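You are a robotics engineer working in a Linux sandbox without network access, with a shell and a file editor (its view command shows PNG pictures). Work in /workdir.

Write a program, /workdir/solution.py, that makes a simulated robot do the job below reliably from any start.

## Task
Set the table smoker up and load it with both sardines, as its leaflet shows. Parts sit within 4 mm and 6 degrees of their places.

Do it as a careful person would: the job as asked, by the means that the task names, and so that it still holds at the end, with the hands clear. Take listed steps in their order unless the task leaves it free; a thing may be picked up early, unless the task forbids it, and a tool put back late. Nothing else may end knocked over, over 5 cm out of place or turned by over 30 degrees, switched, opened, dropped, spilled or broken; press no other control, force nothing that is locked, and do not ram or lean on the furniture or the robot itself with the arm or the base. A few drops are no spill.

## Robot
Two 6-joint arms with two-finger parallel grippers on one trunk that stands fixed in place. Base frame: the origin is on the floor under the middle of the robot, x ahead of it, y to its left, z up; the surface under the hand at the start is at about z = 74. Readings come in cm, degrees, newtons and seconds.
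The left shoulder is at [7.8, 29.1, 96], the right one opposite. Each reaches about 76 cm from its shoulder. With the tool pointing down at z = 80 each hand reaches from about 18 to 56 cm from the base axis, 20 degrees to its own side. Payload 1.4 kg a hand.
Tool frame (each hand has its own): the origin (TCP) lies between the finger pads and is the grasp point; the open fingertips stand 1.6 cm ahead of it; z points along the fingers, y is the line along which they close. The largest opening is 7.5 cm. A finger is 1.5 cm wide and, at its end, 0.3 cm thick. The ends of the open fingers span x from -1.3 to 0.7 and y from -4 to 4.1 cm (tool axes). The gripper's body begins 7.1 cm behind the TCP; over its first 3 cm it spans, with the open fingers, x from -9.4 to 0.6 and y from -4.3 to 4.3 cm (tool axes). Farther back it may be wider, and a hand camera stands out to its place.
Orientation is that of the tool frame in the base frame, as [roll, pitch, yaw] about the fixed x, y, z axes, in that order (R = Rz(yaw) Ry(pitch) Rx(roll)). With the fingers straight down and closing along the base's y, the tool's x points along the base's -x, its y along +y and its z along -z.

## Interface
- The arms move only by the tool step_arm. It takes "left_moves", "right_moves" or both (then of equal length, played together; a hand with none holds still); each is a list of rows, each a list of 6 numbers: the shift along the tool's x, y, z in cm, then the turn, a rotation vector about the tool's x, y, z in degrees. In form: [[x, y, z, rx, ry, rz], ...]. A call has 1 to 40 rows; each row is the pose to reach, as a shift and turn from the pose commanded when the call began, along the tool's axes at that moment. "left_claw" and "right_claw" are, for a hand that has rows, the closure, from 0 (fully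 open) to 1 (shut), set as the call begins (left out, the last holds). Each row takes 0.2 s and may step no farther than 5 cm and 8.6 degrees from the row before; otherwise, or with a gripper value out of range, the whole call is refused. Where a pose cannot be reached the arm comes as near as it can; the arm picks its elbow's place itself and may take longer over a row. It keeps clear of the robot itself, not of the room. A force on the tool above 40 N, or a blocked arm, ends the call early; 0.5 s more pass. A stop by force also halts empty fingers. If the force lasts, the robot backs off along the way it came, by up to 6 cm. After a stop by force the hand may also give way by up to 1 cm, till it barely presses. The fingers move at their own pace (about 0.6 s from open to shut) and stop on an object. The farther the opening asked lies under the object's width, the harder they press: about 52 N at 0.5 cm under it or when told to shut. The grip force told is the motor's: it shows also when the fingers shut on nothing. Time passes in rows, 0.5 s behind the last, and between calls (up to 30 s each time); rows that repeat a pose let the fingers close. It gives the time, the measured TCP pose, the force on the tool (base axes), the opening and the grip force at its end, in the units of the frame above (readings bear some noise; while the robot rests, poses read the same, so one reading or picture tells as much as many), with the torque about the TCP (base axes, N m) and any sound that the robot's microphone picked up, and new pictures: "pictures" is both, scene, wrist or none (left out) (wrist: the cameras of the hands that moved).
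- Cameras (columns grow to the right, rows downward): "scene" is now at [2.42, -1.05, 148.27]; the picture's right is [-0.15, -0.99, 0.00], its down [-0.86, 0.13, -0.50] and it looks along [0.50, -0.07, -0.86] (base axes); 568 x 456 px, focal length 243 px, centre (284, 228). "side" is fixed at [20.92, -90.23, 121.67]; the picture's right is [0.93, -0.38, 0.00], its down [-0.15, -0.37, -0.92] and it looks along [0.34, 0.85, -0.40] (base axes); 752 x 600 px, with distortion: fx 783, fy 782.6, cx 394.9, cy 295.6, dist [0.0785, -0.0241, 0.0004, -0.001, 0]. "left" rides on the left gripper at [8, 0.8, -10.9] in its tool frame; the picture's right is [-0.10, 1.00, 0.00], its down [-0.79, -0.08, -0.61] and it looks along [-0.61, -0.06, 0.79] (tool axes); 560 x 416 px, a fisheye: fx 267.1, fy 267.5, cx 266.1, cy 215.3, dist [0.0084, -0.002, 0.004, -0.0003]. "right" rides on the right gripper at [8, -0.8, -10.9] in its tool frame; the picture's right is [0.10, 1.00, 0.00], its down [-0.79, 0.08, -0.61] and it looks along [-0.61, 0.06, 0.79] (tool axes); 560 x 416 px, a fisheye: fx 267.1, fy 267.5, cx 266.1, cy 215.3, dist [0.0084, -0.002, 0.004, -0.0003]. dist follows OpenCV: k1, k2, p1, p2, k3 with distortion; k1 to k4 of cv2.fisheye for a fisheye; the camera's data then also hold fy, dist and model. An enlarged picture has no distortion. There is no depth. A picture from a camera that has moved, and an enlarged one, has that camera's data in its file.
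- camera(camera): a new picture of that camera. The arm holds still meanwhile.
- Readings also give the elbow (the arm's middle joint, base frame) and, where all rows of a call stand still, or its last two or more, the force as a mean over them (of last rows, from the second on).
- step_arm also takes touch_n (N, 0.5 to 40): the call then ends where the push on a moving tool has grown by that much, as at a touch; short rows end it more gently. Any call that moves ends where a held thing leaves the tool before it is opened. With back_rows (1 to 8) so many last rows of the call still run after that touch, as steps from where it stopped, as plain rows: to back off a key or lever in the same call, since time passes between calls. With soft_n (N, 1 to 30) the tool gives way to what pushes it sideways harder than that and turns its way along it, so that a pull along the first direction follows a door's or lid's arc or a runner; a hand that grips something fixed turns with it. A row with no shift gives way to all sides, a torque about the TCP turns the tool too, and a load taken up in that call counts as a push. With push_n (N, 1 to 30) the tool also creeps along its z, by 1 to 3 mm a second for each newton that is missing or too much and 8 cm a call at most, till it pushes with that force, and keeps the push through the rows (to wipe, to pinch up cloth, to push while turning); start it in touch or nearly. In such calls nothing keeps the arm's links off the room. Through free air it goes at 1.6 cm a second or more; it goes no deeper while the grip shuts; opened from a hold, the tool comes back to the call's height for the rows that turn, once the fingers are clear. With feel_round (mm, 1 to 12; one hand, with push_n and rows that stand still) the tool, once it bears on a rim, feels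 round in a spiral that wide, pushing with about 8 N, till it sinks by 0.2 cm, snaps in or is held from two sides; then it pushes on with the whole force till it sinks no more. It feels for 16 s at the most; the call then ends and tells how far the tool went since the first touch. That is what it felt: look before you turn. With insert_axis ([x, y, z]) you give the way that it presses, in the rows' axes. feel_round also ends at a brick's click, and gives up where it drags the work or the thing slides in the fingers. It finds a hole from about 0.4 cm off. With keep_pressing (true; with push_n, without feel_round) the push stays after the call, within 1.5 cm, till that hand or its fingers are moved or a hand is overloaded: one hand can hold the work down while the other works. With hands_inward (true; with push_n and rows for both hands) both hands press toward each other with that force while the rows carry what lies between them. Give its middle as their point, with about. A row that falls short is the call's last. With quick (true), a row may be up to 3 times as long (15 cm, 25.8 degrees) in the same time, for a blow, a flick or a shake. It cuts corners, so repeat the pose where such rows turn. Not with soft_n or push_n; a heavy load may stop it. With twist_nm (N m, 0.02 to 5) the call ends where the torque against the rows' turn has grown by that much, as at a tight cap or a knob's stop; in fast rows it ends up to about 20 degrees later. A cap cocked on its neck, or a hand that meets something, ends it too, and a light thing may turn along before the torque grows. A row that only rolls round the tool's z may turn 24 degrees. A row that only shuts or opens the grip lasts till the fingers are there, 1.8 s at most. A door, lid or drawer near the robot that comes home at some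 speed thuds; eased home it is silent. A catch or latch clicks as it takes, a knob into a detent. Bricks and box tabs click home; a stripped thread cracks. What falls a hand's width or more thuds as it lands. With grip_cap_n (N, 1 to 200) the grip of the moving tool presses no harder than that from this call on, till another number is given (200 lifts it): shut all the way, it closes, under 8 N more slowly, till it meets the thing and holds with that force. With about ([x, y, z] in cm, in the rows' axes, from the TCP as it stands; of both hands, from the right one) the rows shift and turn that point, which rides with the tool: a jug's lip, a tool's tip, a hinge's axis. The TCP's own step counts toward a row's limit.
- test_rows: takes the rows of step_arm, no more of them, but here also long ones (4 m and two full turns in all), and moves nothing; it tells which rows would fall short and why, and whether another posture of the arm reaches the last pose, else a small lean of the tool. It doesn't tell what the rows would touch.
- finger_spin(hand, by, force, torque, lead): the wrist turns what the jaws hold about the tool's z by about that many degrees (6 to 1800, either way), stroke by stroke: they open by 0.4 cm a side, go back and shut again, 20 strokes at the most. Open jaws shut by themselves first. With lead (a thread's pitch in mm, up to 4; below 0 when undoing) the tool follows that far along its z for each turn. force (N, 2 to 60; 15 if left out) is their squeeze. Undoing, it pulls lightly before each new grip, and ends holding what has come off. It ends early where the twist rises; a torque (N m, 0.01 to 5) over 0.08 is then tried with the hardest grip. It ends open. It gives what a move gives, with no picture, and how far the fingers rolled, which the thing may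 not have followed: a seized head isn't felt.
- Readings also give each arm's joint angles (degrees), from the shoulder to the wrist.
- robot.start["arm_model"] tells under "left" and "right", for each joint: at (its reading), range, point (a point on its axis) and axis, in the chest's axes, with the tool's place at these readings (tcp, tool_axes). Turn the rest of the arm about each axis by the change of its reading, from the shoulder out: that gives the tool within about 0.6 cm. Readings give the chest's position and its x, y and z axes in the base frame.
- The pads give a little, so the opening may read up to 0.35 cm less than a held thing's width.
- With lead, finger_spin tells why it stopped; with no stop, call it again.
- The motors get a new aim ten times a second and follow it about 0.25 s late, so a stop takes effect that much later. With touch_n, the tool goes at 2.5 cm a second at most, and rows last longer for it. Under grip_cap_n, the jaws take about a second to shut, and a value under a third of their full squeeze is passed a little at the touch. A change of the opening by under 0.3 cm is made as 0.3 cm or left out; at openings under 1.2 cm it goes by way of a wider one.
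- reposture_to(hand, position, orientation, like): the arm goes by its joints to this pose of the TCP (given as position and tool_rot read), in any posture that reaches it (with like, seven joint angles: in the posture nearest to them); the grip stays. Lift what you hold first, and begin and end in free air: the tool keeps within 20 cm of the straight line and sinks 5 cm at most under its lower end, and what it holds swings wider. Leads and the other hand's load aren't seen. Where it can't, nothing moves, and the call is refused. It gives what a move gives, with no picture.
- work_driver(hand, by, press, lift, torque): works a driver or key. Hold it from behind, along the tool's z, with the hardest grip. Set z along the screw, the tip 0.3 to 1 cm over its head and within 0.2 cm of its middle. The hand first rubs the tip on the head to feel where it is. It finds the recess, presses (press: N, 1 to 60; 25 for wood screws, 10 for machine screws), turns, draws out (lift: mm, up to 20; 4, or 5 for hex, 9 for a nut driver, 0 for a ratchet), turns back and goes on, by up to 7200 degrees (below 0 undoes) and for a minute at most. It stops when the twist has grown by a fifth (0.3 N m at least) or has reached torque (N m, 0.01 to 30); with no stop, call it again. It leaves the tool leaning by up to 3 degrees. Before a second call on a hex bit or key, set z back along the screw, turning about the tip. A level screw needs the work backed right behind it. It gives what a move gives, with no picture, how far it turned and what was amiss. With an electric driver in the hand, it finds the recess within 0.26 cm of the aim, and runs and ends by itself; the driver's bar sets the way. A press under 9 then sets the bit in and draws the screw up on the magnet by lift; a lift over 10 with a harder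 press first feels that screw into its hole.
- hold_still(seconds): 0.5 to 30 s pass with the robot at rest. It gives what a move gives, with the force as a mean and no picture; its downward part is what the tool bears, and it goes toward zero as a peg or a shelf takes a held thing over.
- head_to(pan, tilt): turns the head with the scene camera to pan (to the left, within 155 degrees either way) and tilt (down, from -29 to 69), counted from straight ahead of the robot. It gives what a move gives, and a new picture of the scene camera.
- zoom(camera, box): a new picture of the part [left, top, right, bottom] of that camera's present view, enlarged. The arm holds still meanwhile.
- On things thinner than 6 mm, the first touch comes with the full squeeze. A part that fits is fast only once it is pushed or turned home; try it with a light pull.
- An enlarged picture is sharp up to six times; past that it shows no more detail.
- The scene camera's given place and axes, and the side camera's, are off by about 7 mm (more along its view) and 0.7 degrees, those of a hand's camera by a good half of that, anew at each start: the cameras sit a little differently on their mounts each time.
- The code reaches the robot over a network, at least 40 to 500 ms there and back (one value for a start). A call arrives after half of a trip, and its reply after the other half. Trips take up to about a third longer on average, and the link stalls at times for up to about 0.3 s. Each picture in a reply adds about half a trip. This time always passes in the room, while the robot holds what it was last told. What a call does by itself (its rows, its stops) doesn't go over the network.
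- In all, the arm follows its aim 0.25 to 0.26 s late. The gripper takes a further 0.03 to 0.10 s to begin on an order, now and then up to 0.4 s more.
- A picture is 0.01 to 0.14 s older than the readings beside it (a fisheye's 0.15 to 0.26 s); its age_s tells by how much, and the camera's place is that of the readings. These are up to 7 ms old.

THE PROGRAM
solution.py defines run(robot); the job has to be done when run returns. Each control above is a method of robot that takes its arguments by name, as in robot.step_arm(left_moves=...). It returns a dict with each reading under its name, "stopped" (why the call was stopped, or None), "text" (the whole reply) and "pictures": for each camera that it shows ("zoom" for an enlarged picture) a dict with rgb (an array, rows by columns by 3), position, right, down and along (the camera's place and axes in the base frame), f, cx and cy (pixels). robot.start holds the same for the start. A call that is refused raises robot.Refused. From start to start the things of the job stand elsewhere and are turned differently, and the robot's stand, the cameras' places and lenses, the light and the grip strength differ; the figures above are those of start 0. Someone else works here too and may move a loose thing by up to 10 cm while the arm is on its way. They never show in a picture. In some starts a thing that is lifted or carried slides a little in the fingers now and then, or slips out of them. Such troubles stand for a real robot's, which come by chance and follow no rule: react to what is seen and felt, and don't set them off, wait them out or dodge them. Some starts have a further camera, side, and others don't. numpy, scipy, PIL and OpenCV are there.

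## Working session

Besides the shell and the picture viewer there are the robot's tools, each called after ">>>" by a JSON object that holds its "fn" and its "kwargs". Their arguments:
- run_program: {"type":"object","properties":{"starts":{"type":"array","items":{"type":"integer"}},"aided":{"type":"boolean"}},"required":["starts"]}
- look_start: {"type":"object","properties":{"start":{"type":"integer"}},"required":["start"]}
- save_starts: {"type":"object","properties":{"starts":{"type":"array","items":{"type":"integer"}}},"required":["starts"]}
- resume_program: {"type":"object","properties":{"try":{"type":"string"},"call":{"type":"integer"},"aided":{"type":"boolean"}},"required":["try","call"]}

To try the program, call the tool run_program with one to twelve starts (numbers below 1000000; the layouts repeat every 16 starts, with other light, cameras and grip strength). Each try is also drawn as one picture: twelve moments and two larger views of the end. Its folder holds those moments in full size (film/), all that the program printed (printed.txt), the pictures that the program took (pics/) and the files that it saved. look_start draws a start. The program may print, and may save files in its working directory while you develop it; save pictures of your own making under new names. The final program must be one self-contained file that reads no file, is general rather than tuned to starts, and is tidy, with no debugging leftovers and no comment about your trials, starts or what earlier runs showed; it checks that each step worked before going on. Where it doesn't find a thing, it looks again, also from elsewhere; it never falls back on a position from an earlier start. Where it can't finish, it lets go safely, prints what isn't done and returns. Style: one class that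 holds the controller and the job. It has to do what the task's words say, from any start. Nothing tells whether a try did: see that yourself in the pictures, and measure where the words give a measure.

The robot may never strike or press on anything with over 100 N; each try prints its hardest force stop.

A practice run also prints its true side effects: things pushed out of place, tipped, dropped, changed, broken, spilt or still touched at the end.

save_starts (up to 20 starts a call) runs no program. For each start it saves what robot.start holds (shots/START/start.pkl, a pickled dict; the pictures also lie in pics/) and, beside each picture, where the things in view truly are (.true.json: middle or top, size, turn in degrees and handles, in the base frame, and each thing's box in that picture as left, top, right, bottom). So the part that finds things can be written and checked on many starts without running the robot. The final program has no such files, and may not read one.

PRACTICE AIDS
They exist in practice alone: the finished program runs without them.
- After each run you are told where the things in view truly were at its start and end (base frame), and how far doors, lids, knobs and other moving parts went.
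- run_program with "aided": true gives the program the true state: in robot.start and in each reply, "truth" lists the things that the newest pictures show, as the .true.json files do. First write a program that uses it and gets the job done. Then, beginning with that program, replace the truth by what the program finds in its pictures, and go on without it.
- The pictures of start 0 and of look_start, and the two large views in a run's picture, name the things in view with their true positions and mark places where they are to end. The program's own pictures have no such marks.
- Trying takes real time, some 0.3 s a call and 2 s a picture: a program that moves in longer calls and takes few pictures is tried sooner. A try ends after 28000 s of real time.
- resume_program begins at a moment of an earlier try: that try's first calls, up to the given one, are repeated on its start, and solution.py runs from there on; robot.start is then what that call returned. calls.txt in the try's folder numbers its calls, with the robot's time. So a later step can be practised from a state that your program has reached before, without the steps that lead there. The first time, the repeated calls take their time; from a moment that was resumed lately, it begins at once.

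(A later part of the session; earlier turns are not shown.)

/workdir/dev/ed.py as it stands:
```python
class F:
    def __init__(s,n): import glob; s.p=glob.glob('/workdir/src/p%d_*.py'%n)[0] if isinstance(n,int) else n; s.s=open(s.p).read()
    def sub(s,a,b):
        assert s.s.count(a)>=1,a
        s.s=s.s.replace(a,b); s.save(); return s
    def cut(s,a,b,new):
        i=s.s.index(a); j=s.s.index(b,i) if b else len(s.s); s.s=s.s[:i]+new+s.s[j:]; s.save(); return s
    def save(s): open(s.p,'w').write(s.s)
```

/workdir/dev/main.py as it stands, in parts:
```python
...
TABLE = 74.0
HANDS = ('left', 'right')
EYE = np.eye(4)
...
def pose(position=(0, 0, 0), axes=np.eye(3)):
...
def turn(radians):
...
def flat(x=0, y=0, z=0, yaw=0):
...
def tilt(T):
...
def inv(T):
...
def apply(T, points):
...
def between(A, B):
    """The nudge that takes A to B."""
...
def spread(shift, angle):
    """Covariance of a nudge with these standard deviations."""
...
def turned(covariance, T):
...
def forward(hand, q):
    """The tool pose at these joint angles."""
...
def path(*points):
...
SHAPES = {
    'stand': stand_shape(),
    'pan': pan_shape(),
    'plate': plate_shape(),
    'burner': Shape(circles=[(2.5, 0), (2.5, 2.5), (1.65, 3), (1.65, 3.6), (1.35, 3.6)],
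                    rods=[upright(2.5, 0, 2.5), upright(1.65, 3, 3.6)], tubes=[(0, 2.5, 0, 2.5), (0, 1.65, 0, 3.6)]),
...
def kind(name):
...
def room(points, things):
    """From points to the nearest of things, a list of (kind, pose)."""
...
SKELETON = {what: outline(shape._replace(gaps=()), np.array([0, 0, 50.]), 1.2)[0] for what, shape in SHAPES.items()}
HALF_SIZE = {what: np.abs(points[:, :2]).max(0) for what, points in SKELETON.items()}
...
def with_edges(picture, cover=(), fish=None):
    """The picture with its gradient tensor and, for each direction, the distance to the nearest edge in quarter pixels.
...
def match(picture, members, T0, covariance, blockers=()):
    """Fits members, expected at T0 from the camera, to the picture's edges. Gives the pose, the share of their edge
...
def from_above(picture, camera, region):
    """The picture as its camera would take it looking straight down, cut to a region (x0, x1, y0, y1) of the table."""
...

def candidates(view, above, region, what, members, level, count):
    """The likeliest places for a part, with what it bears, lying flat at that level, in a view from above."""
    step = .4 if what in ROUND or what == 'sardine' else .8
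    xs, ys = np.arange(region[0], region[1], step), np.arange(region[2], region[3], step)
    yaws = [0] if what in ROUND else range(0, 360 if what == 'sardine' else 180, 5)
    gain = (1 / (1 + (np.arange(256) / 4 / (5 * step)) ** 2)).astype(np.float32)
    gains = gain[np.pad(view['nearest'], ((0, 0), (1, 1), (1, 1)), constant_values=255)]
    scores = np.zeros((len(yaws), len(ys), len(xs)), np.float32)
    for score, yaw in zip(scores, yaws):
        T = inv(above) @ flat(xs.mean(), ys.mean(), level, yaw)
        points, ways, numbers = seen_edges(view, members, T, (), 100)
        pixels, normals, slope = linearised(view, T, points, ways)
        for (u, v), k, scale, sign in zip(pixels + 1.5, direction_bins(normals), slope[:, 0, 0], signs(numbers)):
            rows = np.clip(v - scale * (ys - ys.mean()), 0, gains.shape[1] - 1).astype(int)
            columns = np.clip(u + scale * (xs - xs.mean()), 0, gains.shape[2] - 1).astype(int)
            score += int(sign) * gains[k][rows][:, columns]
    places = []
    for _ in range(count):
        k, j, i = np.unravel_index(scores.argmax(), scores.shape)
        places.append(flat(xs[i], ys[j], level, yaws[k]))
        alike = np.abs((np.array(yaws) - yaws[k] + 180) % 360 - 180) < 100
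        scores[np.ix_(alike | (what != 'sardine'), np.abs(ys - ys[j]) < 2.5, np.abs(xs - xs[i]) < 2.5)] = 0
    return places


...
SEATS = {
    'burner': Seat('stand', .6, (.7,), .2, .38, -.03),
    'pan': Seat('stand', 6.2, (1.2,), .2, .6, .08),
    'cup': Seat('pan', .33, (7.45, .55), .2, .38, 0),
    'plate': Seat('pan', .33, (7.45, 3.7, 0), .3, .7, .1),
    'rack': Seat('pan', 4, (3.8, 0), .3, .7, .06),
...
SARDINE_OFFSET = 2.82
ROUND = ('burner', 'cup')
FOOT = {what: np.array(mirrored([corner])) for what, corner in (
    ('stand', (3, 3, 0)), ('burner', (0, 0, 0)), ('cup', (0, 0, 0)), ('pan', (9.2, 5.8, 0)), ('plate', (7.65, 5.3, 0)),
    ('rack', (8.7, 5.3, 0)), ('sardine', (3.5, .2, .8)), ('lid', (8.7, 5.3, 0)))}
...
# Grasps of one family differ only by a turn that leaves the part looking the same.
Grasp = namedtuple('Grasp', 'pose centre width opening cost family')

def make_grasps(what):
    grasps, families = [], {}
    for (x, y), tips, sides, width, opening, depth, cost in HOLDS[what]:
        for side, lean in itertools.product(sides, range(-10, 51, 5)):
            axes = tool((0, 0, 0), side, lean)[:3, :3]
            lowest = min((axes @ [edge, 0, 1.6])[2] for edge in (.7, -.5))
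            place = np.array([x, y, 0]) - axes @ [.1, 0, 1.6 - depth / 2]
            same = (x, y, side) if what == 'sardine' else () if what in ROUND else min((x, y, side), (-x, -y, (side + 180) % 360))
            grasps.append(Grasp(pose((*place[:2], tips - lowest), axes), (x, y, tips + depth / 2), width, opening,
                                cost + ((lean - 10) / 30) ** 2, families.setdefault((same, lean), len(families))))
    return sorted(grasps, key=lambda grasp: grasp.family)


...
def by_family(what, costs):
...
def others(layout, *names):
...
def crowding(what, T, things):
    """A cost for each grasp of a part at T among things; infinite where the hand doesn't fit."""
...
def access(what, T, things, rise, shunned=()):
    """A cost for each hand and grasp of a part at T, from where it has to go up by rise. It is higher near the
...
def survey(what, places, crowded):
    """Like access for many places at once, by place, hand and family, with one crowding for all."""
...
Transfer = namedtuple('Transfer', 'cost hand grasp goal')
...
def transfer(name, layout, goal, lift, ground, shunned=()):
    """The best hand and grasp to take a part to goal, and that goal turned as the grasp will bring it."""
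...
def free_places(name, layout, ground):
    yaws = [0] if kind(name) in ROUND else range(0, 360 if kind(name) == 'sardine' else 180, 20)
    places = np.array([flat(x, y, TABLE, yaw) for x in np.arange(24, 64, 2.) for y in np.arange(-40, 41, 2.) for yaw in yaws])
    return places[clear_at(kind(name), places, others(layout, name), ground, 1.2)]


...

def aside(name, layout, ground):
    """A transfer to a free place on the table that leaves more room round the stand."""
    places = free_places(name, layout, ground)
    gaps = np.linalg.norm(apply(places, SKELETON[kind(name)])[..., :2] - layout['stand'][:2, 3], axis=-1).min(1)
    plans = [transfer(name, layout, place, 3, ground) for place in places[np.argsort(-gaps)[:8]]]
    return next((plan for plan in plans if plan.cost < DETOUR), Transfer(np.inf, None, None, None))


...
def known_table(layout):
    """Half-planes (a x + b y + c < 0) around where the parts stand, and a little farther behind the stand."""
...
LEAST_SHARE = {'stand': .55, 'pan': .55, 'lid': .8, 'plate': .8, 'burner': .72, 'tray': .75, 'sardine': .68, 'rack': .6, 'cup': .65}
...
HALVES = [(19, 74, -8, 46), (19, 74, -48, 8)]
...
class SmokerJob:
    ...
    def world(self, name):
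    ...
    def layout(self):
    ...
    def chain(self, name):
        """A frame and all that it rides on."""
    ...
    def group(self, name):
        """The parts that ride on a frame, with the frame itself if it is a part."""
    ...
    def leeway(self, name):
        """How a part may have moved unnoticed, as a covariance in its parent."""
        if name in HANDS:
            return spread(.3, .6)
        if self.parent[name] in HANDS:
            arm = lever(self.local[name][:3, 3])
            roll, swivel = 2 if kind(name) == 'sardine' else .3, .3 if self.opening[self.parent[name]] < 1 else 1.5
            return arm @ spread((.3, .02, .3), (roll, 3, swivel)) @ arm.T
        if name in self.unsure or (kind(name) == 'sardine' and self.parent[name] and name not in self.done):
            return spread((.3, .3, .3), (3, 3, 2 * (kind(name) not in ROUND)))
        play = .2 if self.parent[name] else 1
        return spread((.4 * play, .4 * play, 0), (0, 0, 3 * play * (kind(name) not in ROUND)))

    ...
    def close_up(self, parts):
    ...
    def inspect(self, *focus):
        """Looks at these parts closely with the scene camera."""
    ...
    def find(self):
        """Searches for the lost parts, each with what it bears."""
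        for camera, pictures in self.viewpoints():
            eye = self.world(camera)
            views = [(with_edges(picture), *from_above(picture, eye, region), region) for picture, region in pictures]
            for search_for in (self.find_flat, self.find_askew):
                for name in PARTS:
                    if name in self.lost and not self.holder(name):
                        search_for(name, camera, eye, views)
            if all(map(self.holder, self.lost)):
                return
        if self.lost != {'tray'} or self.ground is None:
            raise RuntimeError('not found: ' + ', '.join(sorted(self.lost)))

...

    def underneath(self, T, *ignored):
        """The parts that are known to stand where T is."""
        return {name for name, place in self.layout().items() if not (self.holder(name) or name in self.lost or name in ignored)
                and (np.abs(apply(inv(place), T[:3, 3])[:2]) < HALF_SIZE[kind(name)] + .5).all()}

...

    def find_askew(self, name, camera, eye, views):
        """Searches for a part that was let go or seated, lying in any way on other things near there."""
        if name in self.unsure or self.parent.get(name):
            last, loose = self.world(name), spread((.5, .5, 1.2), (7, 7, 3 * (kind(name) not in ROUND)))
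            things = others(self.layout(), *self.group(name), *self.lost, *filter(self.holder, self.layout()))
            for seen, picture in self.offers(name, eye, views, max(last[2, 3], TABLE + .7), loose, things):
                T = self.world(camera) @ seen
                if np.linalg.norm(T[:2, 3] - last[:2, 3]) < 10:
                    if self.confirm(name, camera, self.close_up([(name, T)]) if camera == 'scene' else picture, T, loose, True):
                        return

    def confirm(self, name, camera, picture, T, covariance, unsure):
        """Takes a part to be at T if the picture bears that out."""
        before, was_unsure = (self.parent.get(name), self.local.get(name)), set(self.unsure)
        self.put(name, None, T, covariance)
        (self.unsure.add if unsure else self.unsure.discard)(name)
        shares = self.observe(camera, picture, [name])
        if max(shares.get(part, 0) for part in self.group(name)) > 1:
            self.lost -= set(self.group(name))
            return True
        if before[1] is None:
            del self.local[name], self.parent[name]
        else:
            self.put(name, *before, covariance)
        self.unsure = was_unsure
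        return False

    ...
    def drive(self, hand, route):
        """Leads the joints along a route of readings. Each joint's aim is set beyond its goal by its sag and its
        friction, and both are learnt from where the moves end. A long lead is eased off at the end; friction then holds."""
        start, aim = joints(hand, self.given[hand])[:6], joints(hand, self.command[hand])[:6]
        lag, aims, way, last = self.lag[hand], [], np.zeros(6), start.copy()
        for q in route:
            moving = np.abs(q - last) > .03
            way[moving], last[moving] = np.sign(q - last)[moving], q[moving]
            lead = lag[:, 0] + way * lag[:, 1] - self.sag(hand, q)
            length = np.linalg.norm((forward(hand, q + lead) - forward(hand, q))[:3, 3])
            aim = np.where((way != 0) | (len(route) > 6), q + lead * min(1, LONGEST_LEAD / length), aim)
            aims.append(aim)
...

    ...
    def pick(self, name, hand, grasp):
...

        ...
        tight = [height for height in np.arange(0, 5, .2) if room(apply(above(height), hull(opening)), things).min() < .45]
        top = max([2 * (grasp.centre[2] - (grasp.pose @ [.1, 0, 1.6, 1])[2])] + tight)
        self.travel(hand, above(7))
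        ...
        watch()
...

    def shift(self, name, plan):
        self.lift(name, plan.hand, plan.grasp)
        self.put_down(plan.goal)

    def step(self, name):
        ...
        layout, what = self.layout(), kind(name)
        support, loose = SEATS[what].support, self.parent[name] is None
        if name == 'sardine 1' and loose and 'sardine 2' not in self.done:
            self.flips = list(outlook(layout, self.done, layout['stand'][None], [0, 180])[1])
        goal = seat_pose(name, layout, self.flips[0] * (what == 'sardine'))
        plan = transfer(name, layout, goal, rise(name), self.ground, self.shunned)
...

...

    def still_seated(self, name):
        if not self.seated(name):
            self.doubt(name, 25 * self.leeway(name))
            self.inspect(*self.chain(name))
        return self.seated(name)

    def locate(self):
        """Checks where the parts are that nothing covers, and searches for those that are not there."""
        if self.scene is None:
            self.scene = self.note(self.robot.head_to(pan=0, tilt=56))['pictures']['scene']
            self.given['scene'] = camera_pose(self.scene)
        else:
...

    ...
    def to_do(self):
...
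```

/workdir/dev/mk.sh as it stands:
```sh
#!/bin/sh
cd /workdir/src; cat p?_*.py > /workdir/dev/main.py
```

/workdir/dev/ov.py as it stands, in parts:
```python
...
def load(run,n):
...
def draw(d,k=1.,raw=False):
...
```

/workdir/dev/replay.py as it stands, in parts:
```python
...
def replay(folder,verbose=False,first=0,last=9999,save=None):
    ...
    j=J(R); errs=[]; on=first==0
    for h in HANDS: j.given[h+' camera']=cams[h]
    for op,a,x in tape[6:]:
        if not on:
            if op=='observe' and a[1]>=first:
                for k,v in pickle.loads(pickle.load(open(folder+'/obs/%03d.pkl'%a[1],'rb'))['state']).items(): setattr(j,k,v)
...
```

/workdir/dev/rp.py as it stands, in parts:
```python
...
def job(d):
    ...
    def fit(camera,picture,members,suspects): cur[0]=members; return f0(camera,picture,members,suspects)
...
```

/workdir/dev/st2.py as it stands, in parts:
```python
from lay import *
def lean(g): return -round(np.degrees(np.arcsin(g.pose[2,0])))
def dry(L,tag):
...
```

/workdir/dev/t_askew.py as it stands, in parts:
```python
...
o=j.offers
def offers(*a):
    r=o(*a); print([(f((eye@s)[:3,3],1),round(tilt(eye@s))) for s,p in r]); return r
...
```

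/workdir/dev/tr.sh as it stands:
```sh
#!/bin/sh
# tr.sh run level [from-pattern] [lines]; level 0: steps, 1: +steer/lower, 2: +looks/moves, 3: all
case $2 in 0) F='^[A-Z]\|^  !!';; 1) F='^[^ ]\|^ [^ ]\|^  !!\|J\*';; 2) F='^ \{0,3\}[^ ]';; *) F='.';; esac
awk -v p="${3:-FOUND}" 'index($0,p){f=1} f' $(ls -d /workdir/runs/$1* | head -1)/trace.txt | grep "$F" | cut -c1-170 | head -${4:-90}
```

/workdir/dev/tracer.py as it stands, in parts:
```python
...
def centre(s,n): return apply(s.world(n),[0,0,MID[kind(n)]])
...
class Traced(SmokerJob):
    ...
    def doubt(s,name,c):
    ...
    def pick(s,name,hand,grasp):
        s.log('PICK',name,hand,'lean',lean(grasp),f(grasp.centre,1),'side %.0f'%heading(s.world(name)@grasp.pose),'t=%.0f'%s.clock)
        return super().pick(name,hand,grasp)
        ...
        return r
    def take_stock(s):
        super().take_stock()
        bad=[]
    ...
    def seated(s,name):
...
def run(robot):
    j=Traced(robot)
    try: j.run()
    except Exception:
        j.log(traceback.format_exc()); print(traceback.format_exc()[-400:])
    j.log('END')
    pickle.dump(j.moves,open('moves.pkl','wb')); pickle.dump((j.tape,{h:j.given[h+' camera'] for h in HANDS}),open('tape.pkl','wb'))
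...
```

View /workdir/v/a.png

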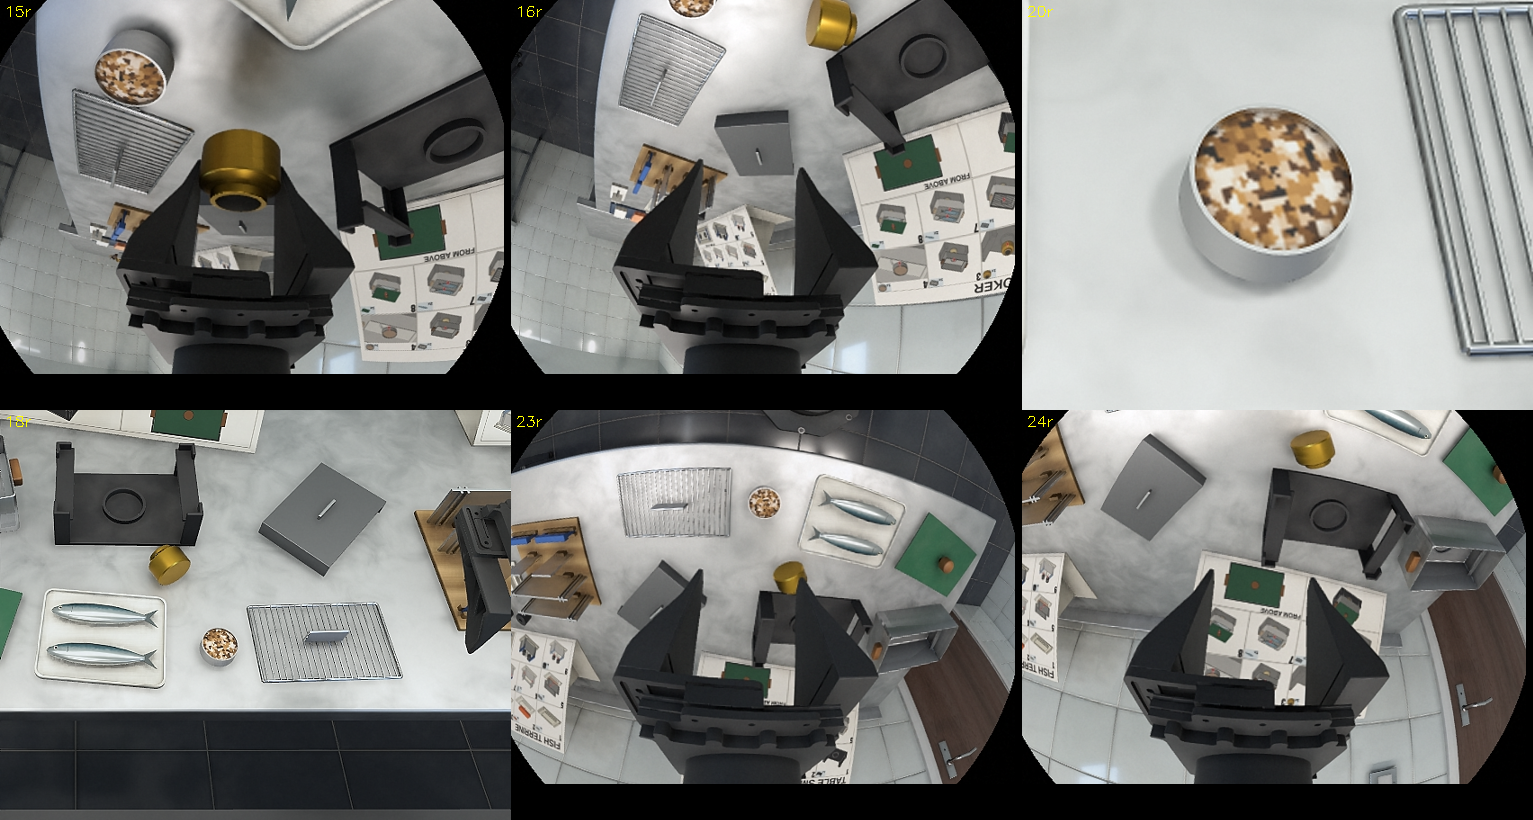

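```bash
cd /workdir; for r in 59 75 91; do sh dev/tr.sh 021_start$r 2 "PICK stand" 400 | grep -v "^   #\|steer\|lower" | awk '/^(PICK|PUT|SEAT )/&&!/stand/{exit} {print}' | cut -c1-150 | grep -v "grip\|relax" | head -14; done; python3 - <<'E'
import pickle
for r in ('021_start57','021_start38','020_start39','018_start18'):
  T=pickle.load(open('/workdir/runs/%s/tape.pkl'%r,'rb'))[0]; last=None
  for op,a,st in T:
    if op=='note':
        if a[0].get('stopped') and a[0]['clock']<300: print(r,a[0]['clock'],[(h,last[h+'_position'],a[0][h+'_position'],last[h+'_opening'],a[0][h+'_opening']) for h in('left','right') if h in a[0]['stopped']])
        last=a[0]
E
```

```text
PICK stand left lean 45 [0.0 0.0 0.9] side -177 t=169
  move l 34 dq [-51.1 63.0 -57.9 -43.6 25.6 -45.3] qerr [0.1 -0.2 -0.1 0.3 -0.1 -0.1] err [.03 .09 .23] F [0 -0 3]
  move l 10 dq [-0.1 9.2 -4.4 -5.0 1.3 -0.7] qerr [-0.2 -0.6 1.2 -0.7 0.1 -0.1] err [-.19 -.09 .04] F [-9 7 1]
  move l 9 dq [0.0 -1.0 -0.3 1.3 0.0 0.0] qerr [-0.1 0.9 0.0 -1.3 0.2 0.0] err [.10 -.12 -.67] F [-0 1 -9]
  move l 14 dq [0.5 -2.8 5.2 -6.7 -10.3 12.5] qerr [0.6 0.8 -0.3 0.0 3.9 -3.8] err [.63 1.40 -.52] F [-3 4 -8]
  move l 9 dq [-2.0 2.6 -7.8 4.8 -3.3 2.6] qerr [1.3 -0.5 1.5 1.5 -1.1 1.1] err [-.21 1.68 -.82] F [-3 6 -9]
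TROUBLE the left hand was stopped: stopped in row 17 (left hand): the arm was blocked; the command
  move l 12 dq [0.0 -3.9 -4.7 8.7 -0.0 -0.0] qerr [-0.0 0.7 -0.8 0.1 0.0 0.0] err [.05 -.05 -.32] F [-2 2 -4]
  move l 35 dq [48.3 -68.0 68.8 41.3 -5.8 20.2] qerr [0.0 -0.9 -0.0 -0.1 0.1 0.5] err [.04 .08 .38] F [0 -1 -3]
PICK stand right lean 40 [0.0 0.0 0.9] side -126 t=225
  move r 32 dq [37.4 56.9 -46.8 -46.7 20.0 -7.9] qerr [-0.4 0.6 -1.0 0.9 -0.7 -0.4] err [.26 -.54 -.18] F [0 0 2]
  move r 9 dq [0.9 6.7 -1.5 -5.2 3.0 0.6] qerr [-0.2 -0.4 1.5 -0.8 0.0 -0.0] err [-.23 -.34 -.35] F [-9 -4 1]
  move r 9 dq [-0.0 -1.1 -0.3 1.3 0.0 -0.0] qerr [-0.0 0.6 0.2 -1.2 0.0 -0.1] err [.11 .04 -.56] F [8 4 -7]
  move r 14 dq [0.8 -9.6 18.1 -11.0 -10.5 12.9] qerr [0.7 1.1 0.2 -3.2 2.5 -1.9] err [.14 1.38 -.40] F [7 4 -12]
PICK stand left lean 45 [0.0 0.0 0.9] side -177 t=211
  move l 34 dq [-50.4 65.9 -64.3 -41.4 25.0 -44.2] qerr [0.1 0.5 -0.4 0.8 -0.3 -0.7] err [-.18 .05 -.40] F [2 0 2]
  move l 9 dq [-0.8 4.4 4.4 -10.3 2.3 -0.2] qerr [0.0 -0.2 0.4 -0.0 -0.1 -0.1] err [-.12 .06 -.09] F [1 0 2]
  move l 9 dq [0.0 -1.0 -0.2 1.3 -0.0 0.0] qerr [0.2 0.8 0.0 -1.2 0.1 -0.1] err [.24 .18 -.68] F [-1 1 -8]
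  move l 14 dq [0.5 -2.9 5.4 -6.8 -10.6 12.7] qerr [0.7 1.5 -1.9 1.3 4.2 -3.9] err [.79 1.46 -.51] F [4 -3 -7]
  move l 9 dq [-2.1 1.9 -5.0 2.3 -3.4 2.7] qerr [1.9 -0.4 1.0 1.3 -0.7 0.6] err [.42 2.17 -.48] F [-4 8 -8]
TROUBLE the left hand was stopped: stopped in row 17 (left hand): the arm was blocked; the command
  move l 12 dq [0.0 -4.5 -3.7 8.2 -0.0 0.0] qerr [0.1 -0.2 0.1 -1.3 -0.0 0.3] err [.41 -.16 .43] F [-1 0 -3]
  move l 35 dq [47.1 -68.0 64.6 48.1 -6.2 19.7] qerr [0.2 -1.2 0.3 -0.1 0.4 1.2] err [-.20 .25 .33] F [0 -1 -4]
PICK stand right lean 40 [0.0 0.0 0.9] side -123 t=264
  move r 33 dq [37.5 67.3 -70.3 -29.6 22.4 -11.3] qerr [-0.3 1.4 -2.8 1.5 0.0 0.6] err [.29 -.22 -.02] F [10 2 -0]
  move r 9 dq [0.4 -2.3 17.6 -19.1 1.1 -0.6] qerr [0.1 0.6 1.2 -0.7 0.1 0.3] err [-.55 -.06 -1.17] F [4 1 1]
  move r 9 dq [-0.0 -1.0 -0.4 1.4 0.0 -0.0] qerr [-0.2 0.7 0.2 -1.2 -0.0 0.1] err [.18 -.13 -.63] F [-8 -3 -10]
  move r 13 dq [-0.3 -5.6 10.3 -8.4 -8.1 12.5] qerr [0.5 1.4 -0.7 -1.6 2.7 -2.8] err [.05 1.23 -.53] F [10 4 -10]
PICK stand left lean 45 [0.0 0.0 0.9] side -177 t=200
  move l 35 dq [-50.4 66.4 -64.4 -41.2 24.7 -44.4] qerr [-0.1 -1.0 1.3 -0.4 0.3 -0.2] err [-.18 .03 .32] F [-1 1 2]
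  move l 10 dq [-0.4 6.7 0.1 -7.3 1.3 -1.0] qerr [0.2 0.9 -1.6 1.1 -0.3 0.2] err [.09 .09 -.21] F [-10 8 2]
  move l 9 dq [0.0 -1.0 -0.3 1.3 -0.0 0.0] qerr [0.1 0.8 0.1 -1.3 0.2 0.0] err [.20 .04 -.63] F [-2 0 -7]
  move l 14 dq [0.4 -4.6 8.8 -8.5 -10.6 12.8] qerr [0.7 1.0 -0.1 -1.2 3.7 -3.5] err [.89 1.35 -.59] F [9 -6 -10]
  move l 9 dq [-2.1 2.4 -7.1 4.9 -3.1 2.2] qerr [1.4 -0.6 1.3 1.9 -1.4 1.0] err [-.22 1.64 -.63] F [-3 7 -9]
  move l 14 dq [-0.5 0.5 -0.3 -5.3 -9.8 10.5] qerr [0.5 -0.3 0.7 2.2 1.1 -0.2] err [-.41 1.27 -.68] F [-7 7 -6]
  move l 15 dq [-0.4 -2.2 4.3 -4.9 -12.0 10.7] qerr [0.7 1.3 -1.1 -0.2 3.0 -1.1] err [1.04 1.24 -.70] F [2 1 -7]
  move l 17 dq [-0.7 -0.7 -0.5 3.1 -13.6 11.9] qerr [0.7 0.5 0.7 -1.8 1.1 0.5] err [.78 .82 -.68] F [-3 6 -9]
  move l 12 dq [0.0 -5.0 -2.9 7.8 -0.0 -0.0] qerr [0.1 0.5 0.6 -0.7 -0.0 0.0] err [-.04 .14 -.74] F [-3 2 -3]
ARRANGED [62.2 -0.6] 93 -> [58.8 -8.5] 39
  move l 37 dq [49.5 -67.6 60.9 50.2 15.9 -0.1] qerr [0.0 0.8 -0.4 0.5 -0.1 0.2] err [.01 .01 -.11] F [-4 -2 -3]
PICK stand right lean 30 [0.0 0.0 0.9] side -156 t=288
  move r 30 dq [39.0 56.7 -52.9 -31.7 2.2 17.1] qerr [0.1 0.4 -0.8 0.8 0.1 0.1] err [-.12 .10 -.09] F [0 1 2]
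021_start57 130.2 [('left', [56.35, -0.1, 77.58], [55.51, -5.55, 82.75], 5.99, 0.0)]
021_start38 146.5 [('left', [53.13, 6.34, 76.6], [56.09, 4.96, 82.31], 6.15, 0.0)]
020_start39 196.1 [('left', [27.93, 37.97, 96.99], [27.92, 37.97, 96.99], 7.5, 7.5), ('right', [57.0, -16.64, 78.23], [60.4, -17.29, 85.16], 5.96, 0.0)]
020_start39 258.5 [('left', [27.92, 37.98, 96.99], [27.92, 37.98, 96.99], 7.5, 7.5), ('right', [57.84, -17.54, 77.87], [60.34, -20.35, 84.49], 6.16, 0.0)]
018_start18 135.8 [('left', [27.92, 38.0, 96.91], [27.92, 38.0, 96.91], 7.52, 7.52), ('right', [44.15, -5.06, 77.15], [45.98, -3.17, 84.48], 6.16, 0.48)]
018_start18 177.5 [('left', [50.84, 22.83, 80.81], [50.36, 22.83, 84.98], 0.28, 0.0)]
```

```bash
cd /workdir/dev; cat > stand2.py <<'E'
import pickle,sys,glob
from main import *
np.set_printoptions(linewidth=200,suppress=True,precision=1)
rows=[]
for r in sys.argv[1:]:
  for d in sorted(glob.glob('/workdir/runs/'+r+'*')):
    try: M=pickle.load(open(d+'/moves.pkl','rb'))
    except Exception: continue
    for i,m in enumerate(M):
        if 'stand' in m['load'] and len(m['route'])>3:
            h=m['hand']; T=forward(h,m['q1']); lag=M[i-1]['lag']; q=m['route'][-1]; way=np.sign(q-m['route'][-4])
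            lead=lag[:,0]+way*lag[:,1]-m['sag']; L=np.linalg.norm((forward(h,q+lead)-forward(h,q))[:3,3]); cap=7.6 if '021' in d else 8.3
            aim=q+lead*min(1,cap/L); e=between(T,forward(h,aim))
            rows.append((np.linalg.norm(e[:3]),np.degrees(np.linalg.norm(e[3:])),d[-11:],aim-m['q1']))
for k in (0,1):
    for r in sorted(rows,key=lambda r:-r[k])[:8]: print('%.1f cm %.1f deg'%r[:2],r[2],r[3])
    print()
E
OMP_NUM_THREADS=1 python3 stand2.py 018 019 020 021
```

```text
9.5 cm 12.9 deg 020_start36 [-0.3 -6.9 -3.1 -1.6  4.3 -1.4]
9.5 cm 14.9 deg 020_start59 [-2.9 -5.7  1.3 -6.4 -6.7  2.7]
9.5 cm 15.3 deg 020_start59 [-2.4 -3.3 -1.7 -8.9 -3.8  2.3]
9.4 cm 12.7 deg 019_start31 [-0.  -6.3 -3.3 -2.2  3.9 -1.2]
9.4 cm 14.3 deg 018_start26 [-1.3 -5.8 -1.2 -7.   0.5 -1.7]
9.4 cm 13.7 deg 019_start32 [-0.8 -7.7 -1.4 -4.6 -1.5 -1. ]
9.3 cm 14.1 deg 020_start38 [-0.9 -5.8 -2.9 -5.3 -2.8 -0.9]
9.3 cm 13.5 deg 019_start32 [-0.7 -8.  -1.  -4.4 -2.6 -1.1]

9.5 cm 15.3 deg 020_start59 [-2.4 -3.3 -1.7 -8.9 -3.8  2.3]
9.5 cm 14.9 deg 020_start59 [-2.9 -5.7  1.3 -6.4 -6.7  2.7]
9.2 cm 14.6 deg 020_start38 [-1.1 -6.6 -1.  -5.7 -4.9  1.8]
8.9 cm 14.4 deg 021_start91 [-2.  -1.9 -3.9 -7.4 -3.4  2.3]
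9.4 cm 14.3 deg 018_start26 [-1.3 -5.8 -1.2 -7.   0.5 -1.7]
9.3 cm 14.2 deg 018_start11 [-2.3 -5.5 -0.4 -4.5 -7.   1.4]
8.3 cm 14.2 deg 018_start11 [-1.9 -2.3 -3.9 -3.5 -9.2 -0.2]
9.3 cm 14.1 deg 020_start38 [-0.9 -5.8 -2.9 -5.3 -2.8 -0.9]
```

```bash
cd /workdir/dev; cat > _e.py <<'E'
from ed import F
f=F(3)
f.cut('def candidates(','    xs, ys = ','''def candidates(view, above, region, members, level, step, yaws, count=6):
    """The likeliest places for members lying flat at that level, in a view from above."""
''')
f.sub("    yaws = [0] if what in ROUND else range(0, 360 if what == 'sardine' else 180, 5)\n    gain","    gain")
f.sub("alike | (what != 'sardine')","alike | (yaws[-1] < 180)")
f=F(4)
f.sub("ROUND = ('burner', 'cup')\n","ROUND = ('burner', 'cup')\nHEADINGS = {'burner': 1, 'cup': 1, 'sardine': 360}  # the turn after which a part looks the same, if not 180\n")
f.sub("Grasp = namedtuple('Grasp', 'pose centre width opening cost family')","""Grasp = namedtuple('Grasp', 'pose depth width opening cost family')
LEANS, TOPPLED_LEANS = list(range(-10, 51, 5)), [-80, -70, -60, -50, -40, 65, 75, 85, 95]""")
f.sub("itertools.product(sides, range(-10, 51, 5)):","itertools.product(sides, LEANS + TOPPLED_LEANS * (what in ROUND)):")
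f.sub("""axes), (x, y, tips + depth / 2), width, opening,
""","""axes), depth, width, opening,
""")
f.sub("    yaws = [0] if kind(name) in ROUND else range(0, 360 if kind(name) == 'sardine' else 180, 20)\n","    yaws = range(0, HEADINGS.get(kind(name), 180), 20)\n")
f.sub("def aside(",'''def tipped(what, slant):
    """A round part tipped that far toward its x, its lowest point at zero."""
    return pose((0, 0, HALF_SIZE[what][0] * np.sin(np.radians(slant))), turn([0, np.radians(slant), 0]))


def righting(name, layout, ground, shunned):
    """A transfer that turns a toppled round part up so far that it drops on its foot, or lays it where that can be done."""
    what, spots, plans = kind(name), free_places(name, layout, ground), [Transfer(np.inf, None, None, None)]
    pick = by_family(what, access(what, layout[name], others(layout, name), 3)).min(-1)
    for slant in (25, 42, 90):
        places = np.vstack([spots @ flat(yaw=yaw) @ tipped(what, slant) for yaw in range(0, 360, 30)])
        there = survey(what, places, crowding(what, flat(z=TABLE) @ tipped(what, slant), []))
        rest = slant / 20 + np.where(slant == 90, 2 * there.min((1, 2)), 0)
        for index in np.argsort((there + pick).min((1, 2)) + rest)[:240:10]:
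            plan = transfer(name, layout, places[index], 3, ground, shunned)
            plans.append(plan._replace(cost=plan.cost + rest[index]))
    return min(plans, key=lambda plan: plan.cost)


def aside(''')
f=F(5)
f.sub("for search_for in (self.find_flat, self.find_askew):","for search_for in (self.find_flat, self.find_askew, self.find_toppled):")
f.cut("    def offers(","    def underneath(",'''    def offers(self, name, eye, views, level, loose, things=(), stance=EYE):
        """Likely poses of a part as seen from eye, the best first, each with the picture that shows it."""
        what, members = kind(name), [(shape, stance @ T) for shape, T in self.members(name)]
        blockers = [(SHAPES[other], inv(eye) @ T, .08) for other, T in things]
        step, yaws = .4 if what in HEADINGS else .8, range(0, HEADINGS.get(what, 180) if stance is EYE else 360, 5)
        found = [(match(picture, members, inv(eye) @ T, turned(loose + spread(.3, .3), inv(eye)), blockers), picture)
                 for picture, view, above, region in views for T in candidates(view, above, region, members, level, step, yaws)]
        found.sort(key=lambda entry: -entry[0].share)
        return [(fit.pose @ stance, picture) for fit, picture in found if fit.share > LEAST_SHARE[what] - .1]

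''')
f.cut("    def find_askew(","    def confirm(",'''    def find_askew(self, name, camera, eye, views):
        """Searches for a part that was let go or seated, lying in any way on other things near there."""
        if name in self.unsure or self.parent.get(name):
            last, loose = self.world(name), spread((.5, .5, 1.2), (7, 7, 3 * (kind(name) not in ROUND)))
            for seen, picture in self.offers(name, eye, views, max(last[2, 3], TABLE + .7), loose, self.around(name)):
                T = self.world(camera) @ seen
                if np.linalg.norm(T[:2, 3] - last[:2, 3]) < 10:
                    if self.confirm(name, camera, self.close_up([(name, T)]) if camera == 'scene' else picture, T, loose, True):
                        return

    def find_toppled(self, name, camera, eye, views):
        """Searches for a round part that has fallen on its side."""
        if name in ROUND and name in self.local:
            loose = spread((.5, .5, .25), (2, 2, 5))
            for seen, picture in self.offers(name, eye, views, TABLE, loose, self.around(name), tipped(name, 90)):
                T = self.world(camera) @ seen
                if self.confirm(name, camera, self.close_up([(name, T)]) if camera == 'scene' else picture, T, loose, True):
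                    return

    def around(self, name):
        """The other things that are known to stand on the table."""
        return others(self.layout(), *self.group(name), *self.lost, *filter(self.holder, self.layout()))

''')
f.sub("return spread((.3, .3, .3), (3, 3, 2 * (kind(name) not in ROUND)))","return spread(.3, (3, 3, 2))")
f.sub("top = max([2 * (grasp.centre[2] - (grasp.pose @ [.1, 0, 1.6, 1])[2])] + tight)","top = max([grasp.depth - .3] + tight)")
f.sub("""        support, loose = SEATS[what].support, self.parent[name] is None
""","""        support, loose = SEATS[what].support, self.parent[name] is None
        if what in ROUND and tilt(layout[name]) > 60:
            return self.shift(name, righting(name, layout, self.ground, self.shunned))
""")
f.sub("""    def shift(self, name, plan):
""","""    def shift(self, name, plan):
        if plan.cost == np.inf:
            raise RuntimeError(f'no hand can move the {name}')
""")
f.cut("    def still_seated(","    def locate(",'''    def still_seated(self, name):
        """A part that seems to have left its seat is looked at anew: as lying flat, then as lying in any way."""
        for askew in (set(), {name}):
            if self.seated(name):
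                return True
            self.unsure |= askew
            self.doubt(name, 25 * self.leeway(name))
            self.inspect(*self.chain(name))
        return False

''')
f.sub("""            length = np.linalg.norm((forward(hand, q + lead) - forward(hand, q))[:3, 3])
""","""            step = between(forward(hand, q), forward(hand, q + lead))
            length = max(np.linalg.norm(step[:3]), .7 * np.degrees(np.linalg.norm(step[3:])))
""")
F('tracer.py').sub("f(grasp.centre,1)","f(grasp.pose[:3,3],1)").sub("def lean(g): return -round(np.degrees(np.arcsin(g.pose[2,0])))","def lean(g): return -round(np.degrees(np.arctan2(g.pose[2,0],-g.pose[2,2])))")
E
python3 _e.py; sh mk.sh; cat st2.py | head -30
cat > t_top.py <<'E'
from tracer import *
from ov import load,draw
from rp import job
import time,main
R='021_start58'
j=job(load(R,19)); j.lost={'burner'}
pics=[load(R,n)['picture'] for n in (17,18)]; j.close_up=lambda parts:pics[1]
eye=j.world('scene')
views=[(with_edges(p),*from_above(p,eye,r),r) for p,r in zip(pics,HALVES)]
o=j.offers
def offers(*a):
    r=o(*a); print([(f((eye@s)[:3,3],1),round(tilt(eye@s))) for s,p in r]); return r
j.offers=offers
t=time.time()
for fn in (j.find_flat,j.find_askew,j.find_toppled):
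    fn('burner','scene',eye,views); print(j.lost,j.unsure,time.time()-t)
T=j.world('burner'); print(f(apply(T,[0,0,1.8]),1),tilt(T),f(T[:3,2]))
d=load(R,18); d['after']={n:inv(j.world('scene'))@j.world(n) for n in j.local}
cv2.imwrite('/workdir/v/a.png',draw(d,2.)[...,::-1])
L=j.layout(); g=known_table(L); t=time.time(); p=righting('burner',L,g,[]); print(p.cost,p.hand,lean(p.grasp),f(p.goal[:3,3],1),tilt(p.goal),time.time()-t)
E
OMP_NUM_THREADS=1 python3 t_top.py
```

```text
from lay import *
def lean(g): return -round(np.degrees(np.arcsin(g.pose[2,0])))
def dry(L,tag):
    t=time.time(); ground=known_table(L); done=[]; flips=[0,180]; txt='%s (%.0f %.0f %.0f)'%(tag,*L['stand'][:2,3],heading(L['stand'])); worst=0
    for n in STEPS:
        route=[]
        if n=='pan' or n=='burner' and transfer(n,L,seat_pose(n,L),rise(n),ground).cost>2:
            c,route=best_slide(L,done,ground,flips); txt+=' <%.1f>'%c
            r=clearing(L,done,ground,flips,c) if c>CRAMPED else None
            if r:
                L[r[0]]=r[1].goal; c,route=best_slide(L,done,ground,flips); txt+=' ASIDE %s>%.0f %.0f %.0f <%.1f>'%(r[0],*r[1].goal[:2,3],heading(r[1].goal),c)
        while route:
            h,g,part=stroke(L,done,route,())
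            if not part: txt+=' STUCK'; break
            L=with_stand_at(part[-1],L,done); route=route[len(part):]
            txt+=' [%s %s%d n%d>%.0f %.0f %.0f]'%('',h[0],lean(g),len(part),*L['stand'][:2,3],heading(L['stand']))
        flip=0
        if kind(n)=='sardine':
            flip=outlook(L,done,L['stand'][None],flips)[1][0]; flips=[flip]
        goal=seat_pose(n,L,flip); p=transfer(n,L,goal,rise(n),ground)
        if p.cost>DETOUR+1:
            q=stopover(n,L,goal,ground,())
            if q.cost+1.5<p.cost:
                L[n]=q.goal; txt+=' {%s%d>%.0f %.0f %.0f}'%(q.hand[0],lean(q.grasp),*q.goal[:2,3],heading(q.goal)); p=transfer(n,L,goal,rise(n),ground)
        txt+=' %s:%s%d/%.1f'%(n[:2],p.hand[0],lean(p.grasp),p.cost)+(lambda t:'!%.1f'%t if t else '')(trespass(apply(L[n]@p.grasp.pose,hull(p.grasp.opening)),ground)); L[n]=p.goal; done.append(n); worst=max(worst,p.cost)
    print(txt,'%.0fs'%(time.time()-t),flush=True)
if __name__=='__main__':
    for s in map(int,sys.argv[1:]): dry(layout(s),str(s))
[]
{'burner'} {'burner'} 0.42299652099609375
[('[36.3 -17.7 74.7]', 16)]
{'burner'} {'burner'} 1.9547863006591797
[('[46.7 -13.1 76.4]', 89), ('[61.4 30.9 76.6]', 91), ('[62.8 28.8 76.4]', 88)]
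set() {'burner'} 5.267770290374756
[48.3 -12.2 76.3] 89.17602050688433 [.87 .48 .01]
8.895168195716119 left 85 [50.0 10.0 75.6] 42.0 25.934046268463135
```

```bash
cd /workdir/dev; cat > _e.py <<'E'
from ed import F
F(5).sub("if name in ROUND and name in self.local:","if name in ROUND:")
E
python3 _e.py; sh mk.sh; cat > t_top2.py <<'E'
from lay import *
def lean(T): return -round(np.degrees(np.arctan2(T[2,0],-T[2,2])))
for s in map(int,sys.argv[1:]):
    rng=np.random.default_rng(s); L0=layout(s); g=known_table(L0)
    for k in range(2):
        L=dict(L0)
        while True:
            T=flat(*(L0['burner'][:2,3]+rng.normal(0,5,2)),TABLE,rng.uniform(0,360))@tipped('burner',90)
            if room(apply(T,SKELETON['burner']),others(L,'burner')).min()>.1 and room(apply(T,[[0,0,1.]]),others(L,'burner'))>2.4: break
        L['burner']=T; txt='%d (%.0f %.0f d%.0f)'%(s,*T[:2,3],np.degrees(np.arctan2(T[1,2],T[0,2]))); t=time.time()
        for i in range(3):
            p=righting('burner',L,g,())
            if p.cost==np.inf: txt+=' INF'; break
            txt+=' | %.1f %s %d>%d at %.0f %.0f slant %.0f'%(p.cost,p.hand[0],lean(L['burner']@p.grasp.pose),lean(p.goal@p.grasp.pose),*p.goal[:2,3],tilt(p.goal))
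            L['burner']=p.goal
            if tilt(p.goal)<60: break
        print(txt,'%.0fs'%(time.time()-t),flush=True)
E
export OMP_NUM_THREADS=1; (timeout 560 python3 t_top2.py 0 2 4 6 8 10 > /tmp/a.txt & timeout 560 python3 t_top2.py 1 3 5 7 9 11 > /tmp/b.txt; wait); cat /tmp/a.txt /tmp/b.txt
```

```text
0 (43 -21 d15) | 8.4 r -5>43 at 46 -16 slant 42 26s
0 (43 -23 d-31) | 5.9 r -15>50 at 38 -22 slant 25 24s
2 (36 -15 d-67) | 4.6 r -25>47 at 44 -20 slant 25 24s
2 (34 -16 d152) | 5.2 r -25>47 at 44 -20 slant 25 26s
4 (44 -11 d-9) | 6.6 r -15>51 at 54 -8 slant 25 25s
4 (50 -18 d136) | 4.3 r 50>-22 at 40 -12 slant 25 25s
6 (41 -6 d-8) | 5.9 r -15>51 at 46 -16 slant 25 27s
6 (34 -5 d17) | 8.4 r -5>44 at 36 -6 slant 42 27s
8 (27 -16 d115) | 6.1 r -15>50 at 44 -12 slant 25 25s
8 (31 -5 d39) | 4.6 l -25>47 at 40 -12 slant 25 29s
10 (47 -19 d49) | 8.2 l 40>-18 at 44 -16 slant 42 27s
10 (50 -14 d153) | 4.3 r 50>-18 at 50 -24 slant 25 27s
1 (40 -2 d52) | 5.6 l 50>-16 at 40 -4 slant 25 28s
1 (32 -1 d152) | 9.4 r -5>44 at 38 -10 slant 42 27s
3 (58 -24 d-72) | 11.3 r -25>41 at 48 -10 slant 25 22s
3 (45 -13 d156) | 4.4 l 50>-22 at 36 14 slant 25 29s
5 (34 -16 d-174) | 5.3 l -25>40 at 30 -14 slant 25 23s
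5 (40 -4 d138) | 4.1 l 50>-22 at 34 -6 slant 25 28s
7 (53 -23 d-81) | 5.2 r -25>41 at 44 -36 slant 25 24s
7 (48 -27 d-46) | 7.3 r -15>51 at 60 -28 slant 25 25s
9 (48 -2 d-30) | 8.5 r -5>47 at 36 18 slant 42 21s
9 (47 -7 d10) | 10.1 r 5>53 at 42 -12 slant 42 22s
11 (44 -13 d-26) | 5.0 r -25>43 at 52 -16 slant 25 26s
11 (49 -12 d-19) | 8.4 r -5>44 at 46 -12 slant 42 27s
```

```bash
cd /workdir; grep -n reposture runs/021_start58/calls.txt | head -4; grep -n reposture runs/021_start57/calls.txt | head -8; cd dev; cat > _e.py <<'E'
from ed import F
F('tracer.py').sub("    j=Traced(robot)\n","""    j=Traced(robot)
    if os.path.exists('/workdir/dev/inject.pkl'):
        for k,v in pickle.loads(pickle.load(open('/workdir/dev/inject.pkl','rb'))['state']).items():
            if k in('parent','local','covariance','unsure','done','lost'): setattr(j,k,v)
""")
E
python3 _e.py
```

```text
1:1 1.4 s reposture_to
2:2 2.7 s reposture_to
40:40 64.9 s reposture_to
52:52 83.5 s reposture_to
1:1 1.2 s reposture_to
2:2 2.2 s reposture_to
49:49 86.9 s reposture_to
76:76 146.1 s reposture_to
108:108 214.2 s reposture_to
122:122 239.4 s reposture_to
131:131 258.8 s reposture_to
142:142 282.2 s reposture_to
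```

```bash
cd /workdir/dev; cat > _e.py <<'E'
from ed import F
F('tracer.py').sub("    def take_stock(s):\n","""    def to_do(s):
        r=super().to_do()
        return [] if os.path.exists('/workdir/dev/limit') and len(s.done)>=int(open('/workdir/dev/limit').read()) and not s.lost else r
    def take_stock(s):
""")
E
python3 _e.py; echo 1 > limit
```

```text
(no output)
```

>>> {"fn": "resume_program", "kwargs": {"try": "021_start58", "call": 40, "aided": true}}

```text
start 58: the program crashed; ended at 65 s after 0 calls; force stops 0; side effects: none; picture: runs/022_start58/film.png
truly, at the start (base frame, cm): smoker stand middle [59.7, -6.7, 77.7], turned -91.0 degrees; spirit burner middle [46.1, -17.8, 75.8], turned -91.0 degrees; smoke pan middle [59.8, 18.3, 77.9], turned -78.0 degrees; wood chip cup middle [37.5, -17.5, 75.0], turned -79.0 degrees; drip plate middle [57.5, -34.7, 75.7], turned -44.0 degrees; wire rack middle [38.7, -30.8, 75.5], turned -88.0 degrees; sardine middle [36.4, -2.8, 75.2], turned -95.0 degrees; sardine middle [42.0, -3.3, 75.2], turned -95.0 degrees; smoker lid middle [41.8, 17.8, 75.9], turned -104.0 degrees; sardine tray middle [39.2, -3.1, 74.4], turned -95.0 degrees
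truly, at the end (base frame, cm): smoker stand middle [59.7, -6.7, 77.7], turned -91.0 degrees; spirit burner middle [48.9, -11.9, 76.5], turned 106.0 degrees; smoke pan middle [59.8, 18.3, 77.9], turned -78.0 degrees; wood chip cup middle [37.5, -17.5, 75.0], turned -79.0 degrees; drip plate middle [57.5, -34.7, 75.7], turned -44.0 degrees; wire rack middle [38.7, -30.8, 75.5], turned -88.0 degrees; sardine middle [36.4, -2.8, 75.2], turned -95.0 degrees; sardine middle [42.0, -3.3, 75.2], turned -95.0 degrees; smoker lid middle [41.8, 17.8, 75.9], turned -104.0 degrees; wall clamp middle [42.4, -53.3, 76.5], turned 0.0 degrees; end wall middle [47.2, -54.0, 78.5], turned -90.0 degrees; wall clamp middle [42.4, -63.7, 76.5], turned 0.0 degrees; end wall middle [47.2, -63.0, 78.5], turned -90.0 degrees; long wall middle [52.0, -58.5, 78.5], turned -90.0 degrees; draining rack middle [49.6, -58.5, 75.0], turned -90.0 degrees; long wall middle [56.8, -58.5, 78.5], turned -90.0 degrees
Traceback (most recent call last):
  File "/workdir/dev/tracer.py", line 127, in run
    j=Traced(robot)
  File "/workdir/dev/tracer.py", line 28, in __init__
    super().__init__(robot)
    ~~~~~~~~~~~~~~~~^^^^^^^
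  File "/workdir/dev/main.py", line 912, in __init__
    self.given[hand + ' camera'] = inv(self.given[hand]) @ camera_pose(robot.start['pictures'][hand])
                                                                       ~~~~~~~~~~~~~~~~~~~~~~~^^^^^^
KeyError: 'left'
```

```bash
cd /workdir/dev; cat > _e.py <<'E'
from ed import F
F('tracer.py').sub("    j=Traced(robot)\n","""    for h in HANDS:
        if h not in robot.start.setdefault('pictures',{}): robot.start['pictures'][h]=robot.camera(camera=h)['pictures'][h]
    j=Traced(robot)
""")
E
python3 _e.py
```

```text
(no output)
```

>>> {"fn": "resume_program", "kwargs": {"try": "021_start58", "call": 40, "aided": true}}

```text
start 58: the program ran to its end; ended at 285 s after 107 calls; force stops 0; side effects: none; picture: runs/023_start58/film.png
truly, at the start (base frame, cm): smoker stand middle [59.7, -6.7, 77.7], turned -91.0 degrees; spirit burner middle [46.1, -17.8, 75.8], turned -91.0 degrees; smoke pan middle [59.8, 18.3, 77.9], turned -78.0 degrees; wood chip cup middle [37.5, -17.5, 75.0], turned -79.0 degrees; drip plate middle [57.5, -34.7, 75.7], turned -44.0 degrees; wire rack middle [38.7, -30.8, 75.5], turned -88.0 degrees; sardine middle [36.4, -2.8, 75.2], turned -95.0 degrees; sardine middle [42.0, -3.3, 75.2], turned -95.0 degrees; smoker lid middle [41.8, 17.8, 75.9], turned -104.0 degrees; sardine tray middle [39.2, -3.1, 74.4], turned -95.0 degrees
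truly, at the end (base frame, cm): smoker stand middle [59.7, -6.7, 77.7], turned -91.0 degrees; spirit burner middle [59.7, -6.8, 76.4], turned -66.0 degrees; smoke pan middle [59.8, 18.3, 77.9], turned -78.0 degrees; wood chip cup middle [37.5, -17.5, 75.0], turned -79.0 degrees; drip plate middle [57.5, -34.7, 75.7], turned -44.0 degrees; wire rack middle [38.7, -30.8, 75.5], turned -88.0 degrees; sardine middle [36.4, -2.8, 75.2], turned -95.0 degrees; sardine middle [42.0, -3.3, 75.2], turned -95.0 degrees; smoker lid middle [41.8, 17.8, 75.9], turned -104.0 degrees; wall clamp middle [42.4, -53.3, 76.5], turned 0.0 degrees; end wall middle [47.2, -54.0, 78.5], turned -90.0 degrees; wall clamp middle [42.4, -63.7, 76.5], turned 0.0 degrees; long wall middle [52.0, -58.5, 78.5], turned -90.0 degrees; end wall middle [47.2, -63.0, 78.5], turned -90.0 degrees; draining rack middle [49.6, -58.5, 75.0], turned -90.0 degrees; long wall middle [56.8, -58.5, 78.5], turned -90.0 degrees
done 1 looks 51 real 225 [(184, 'put burner'), (282, 'The smoker is set up and loaded.')]
```

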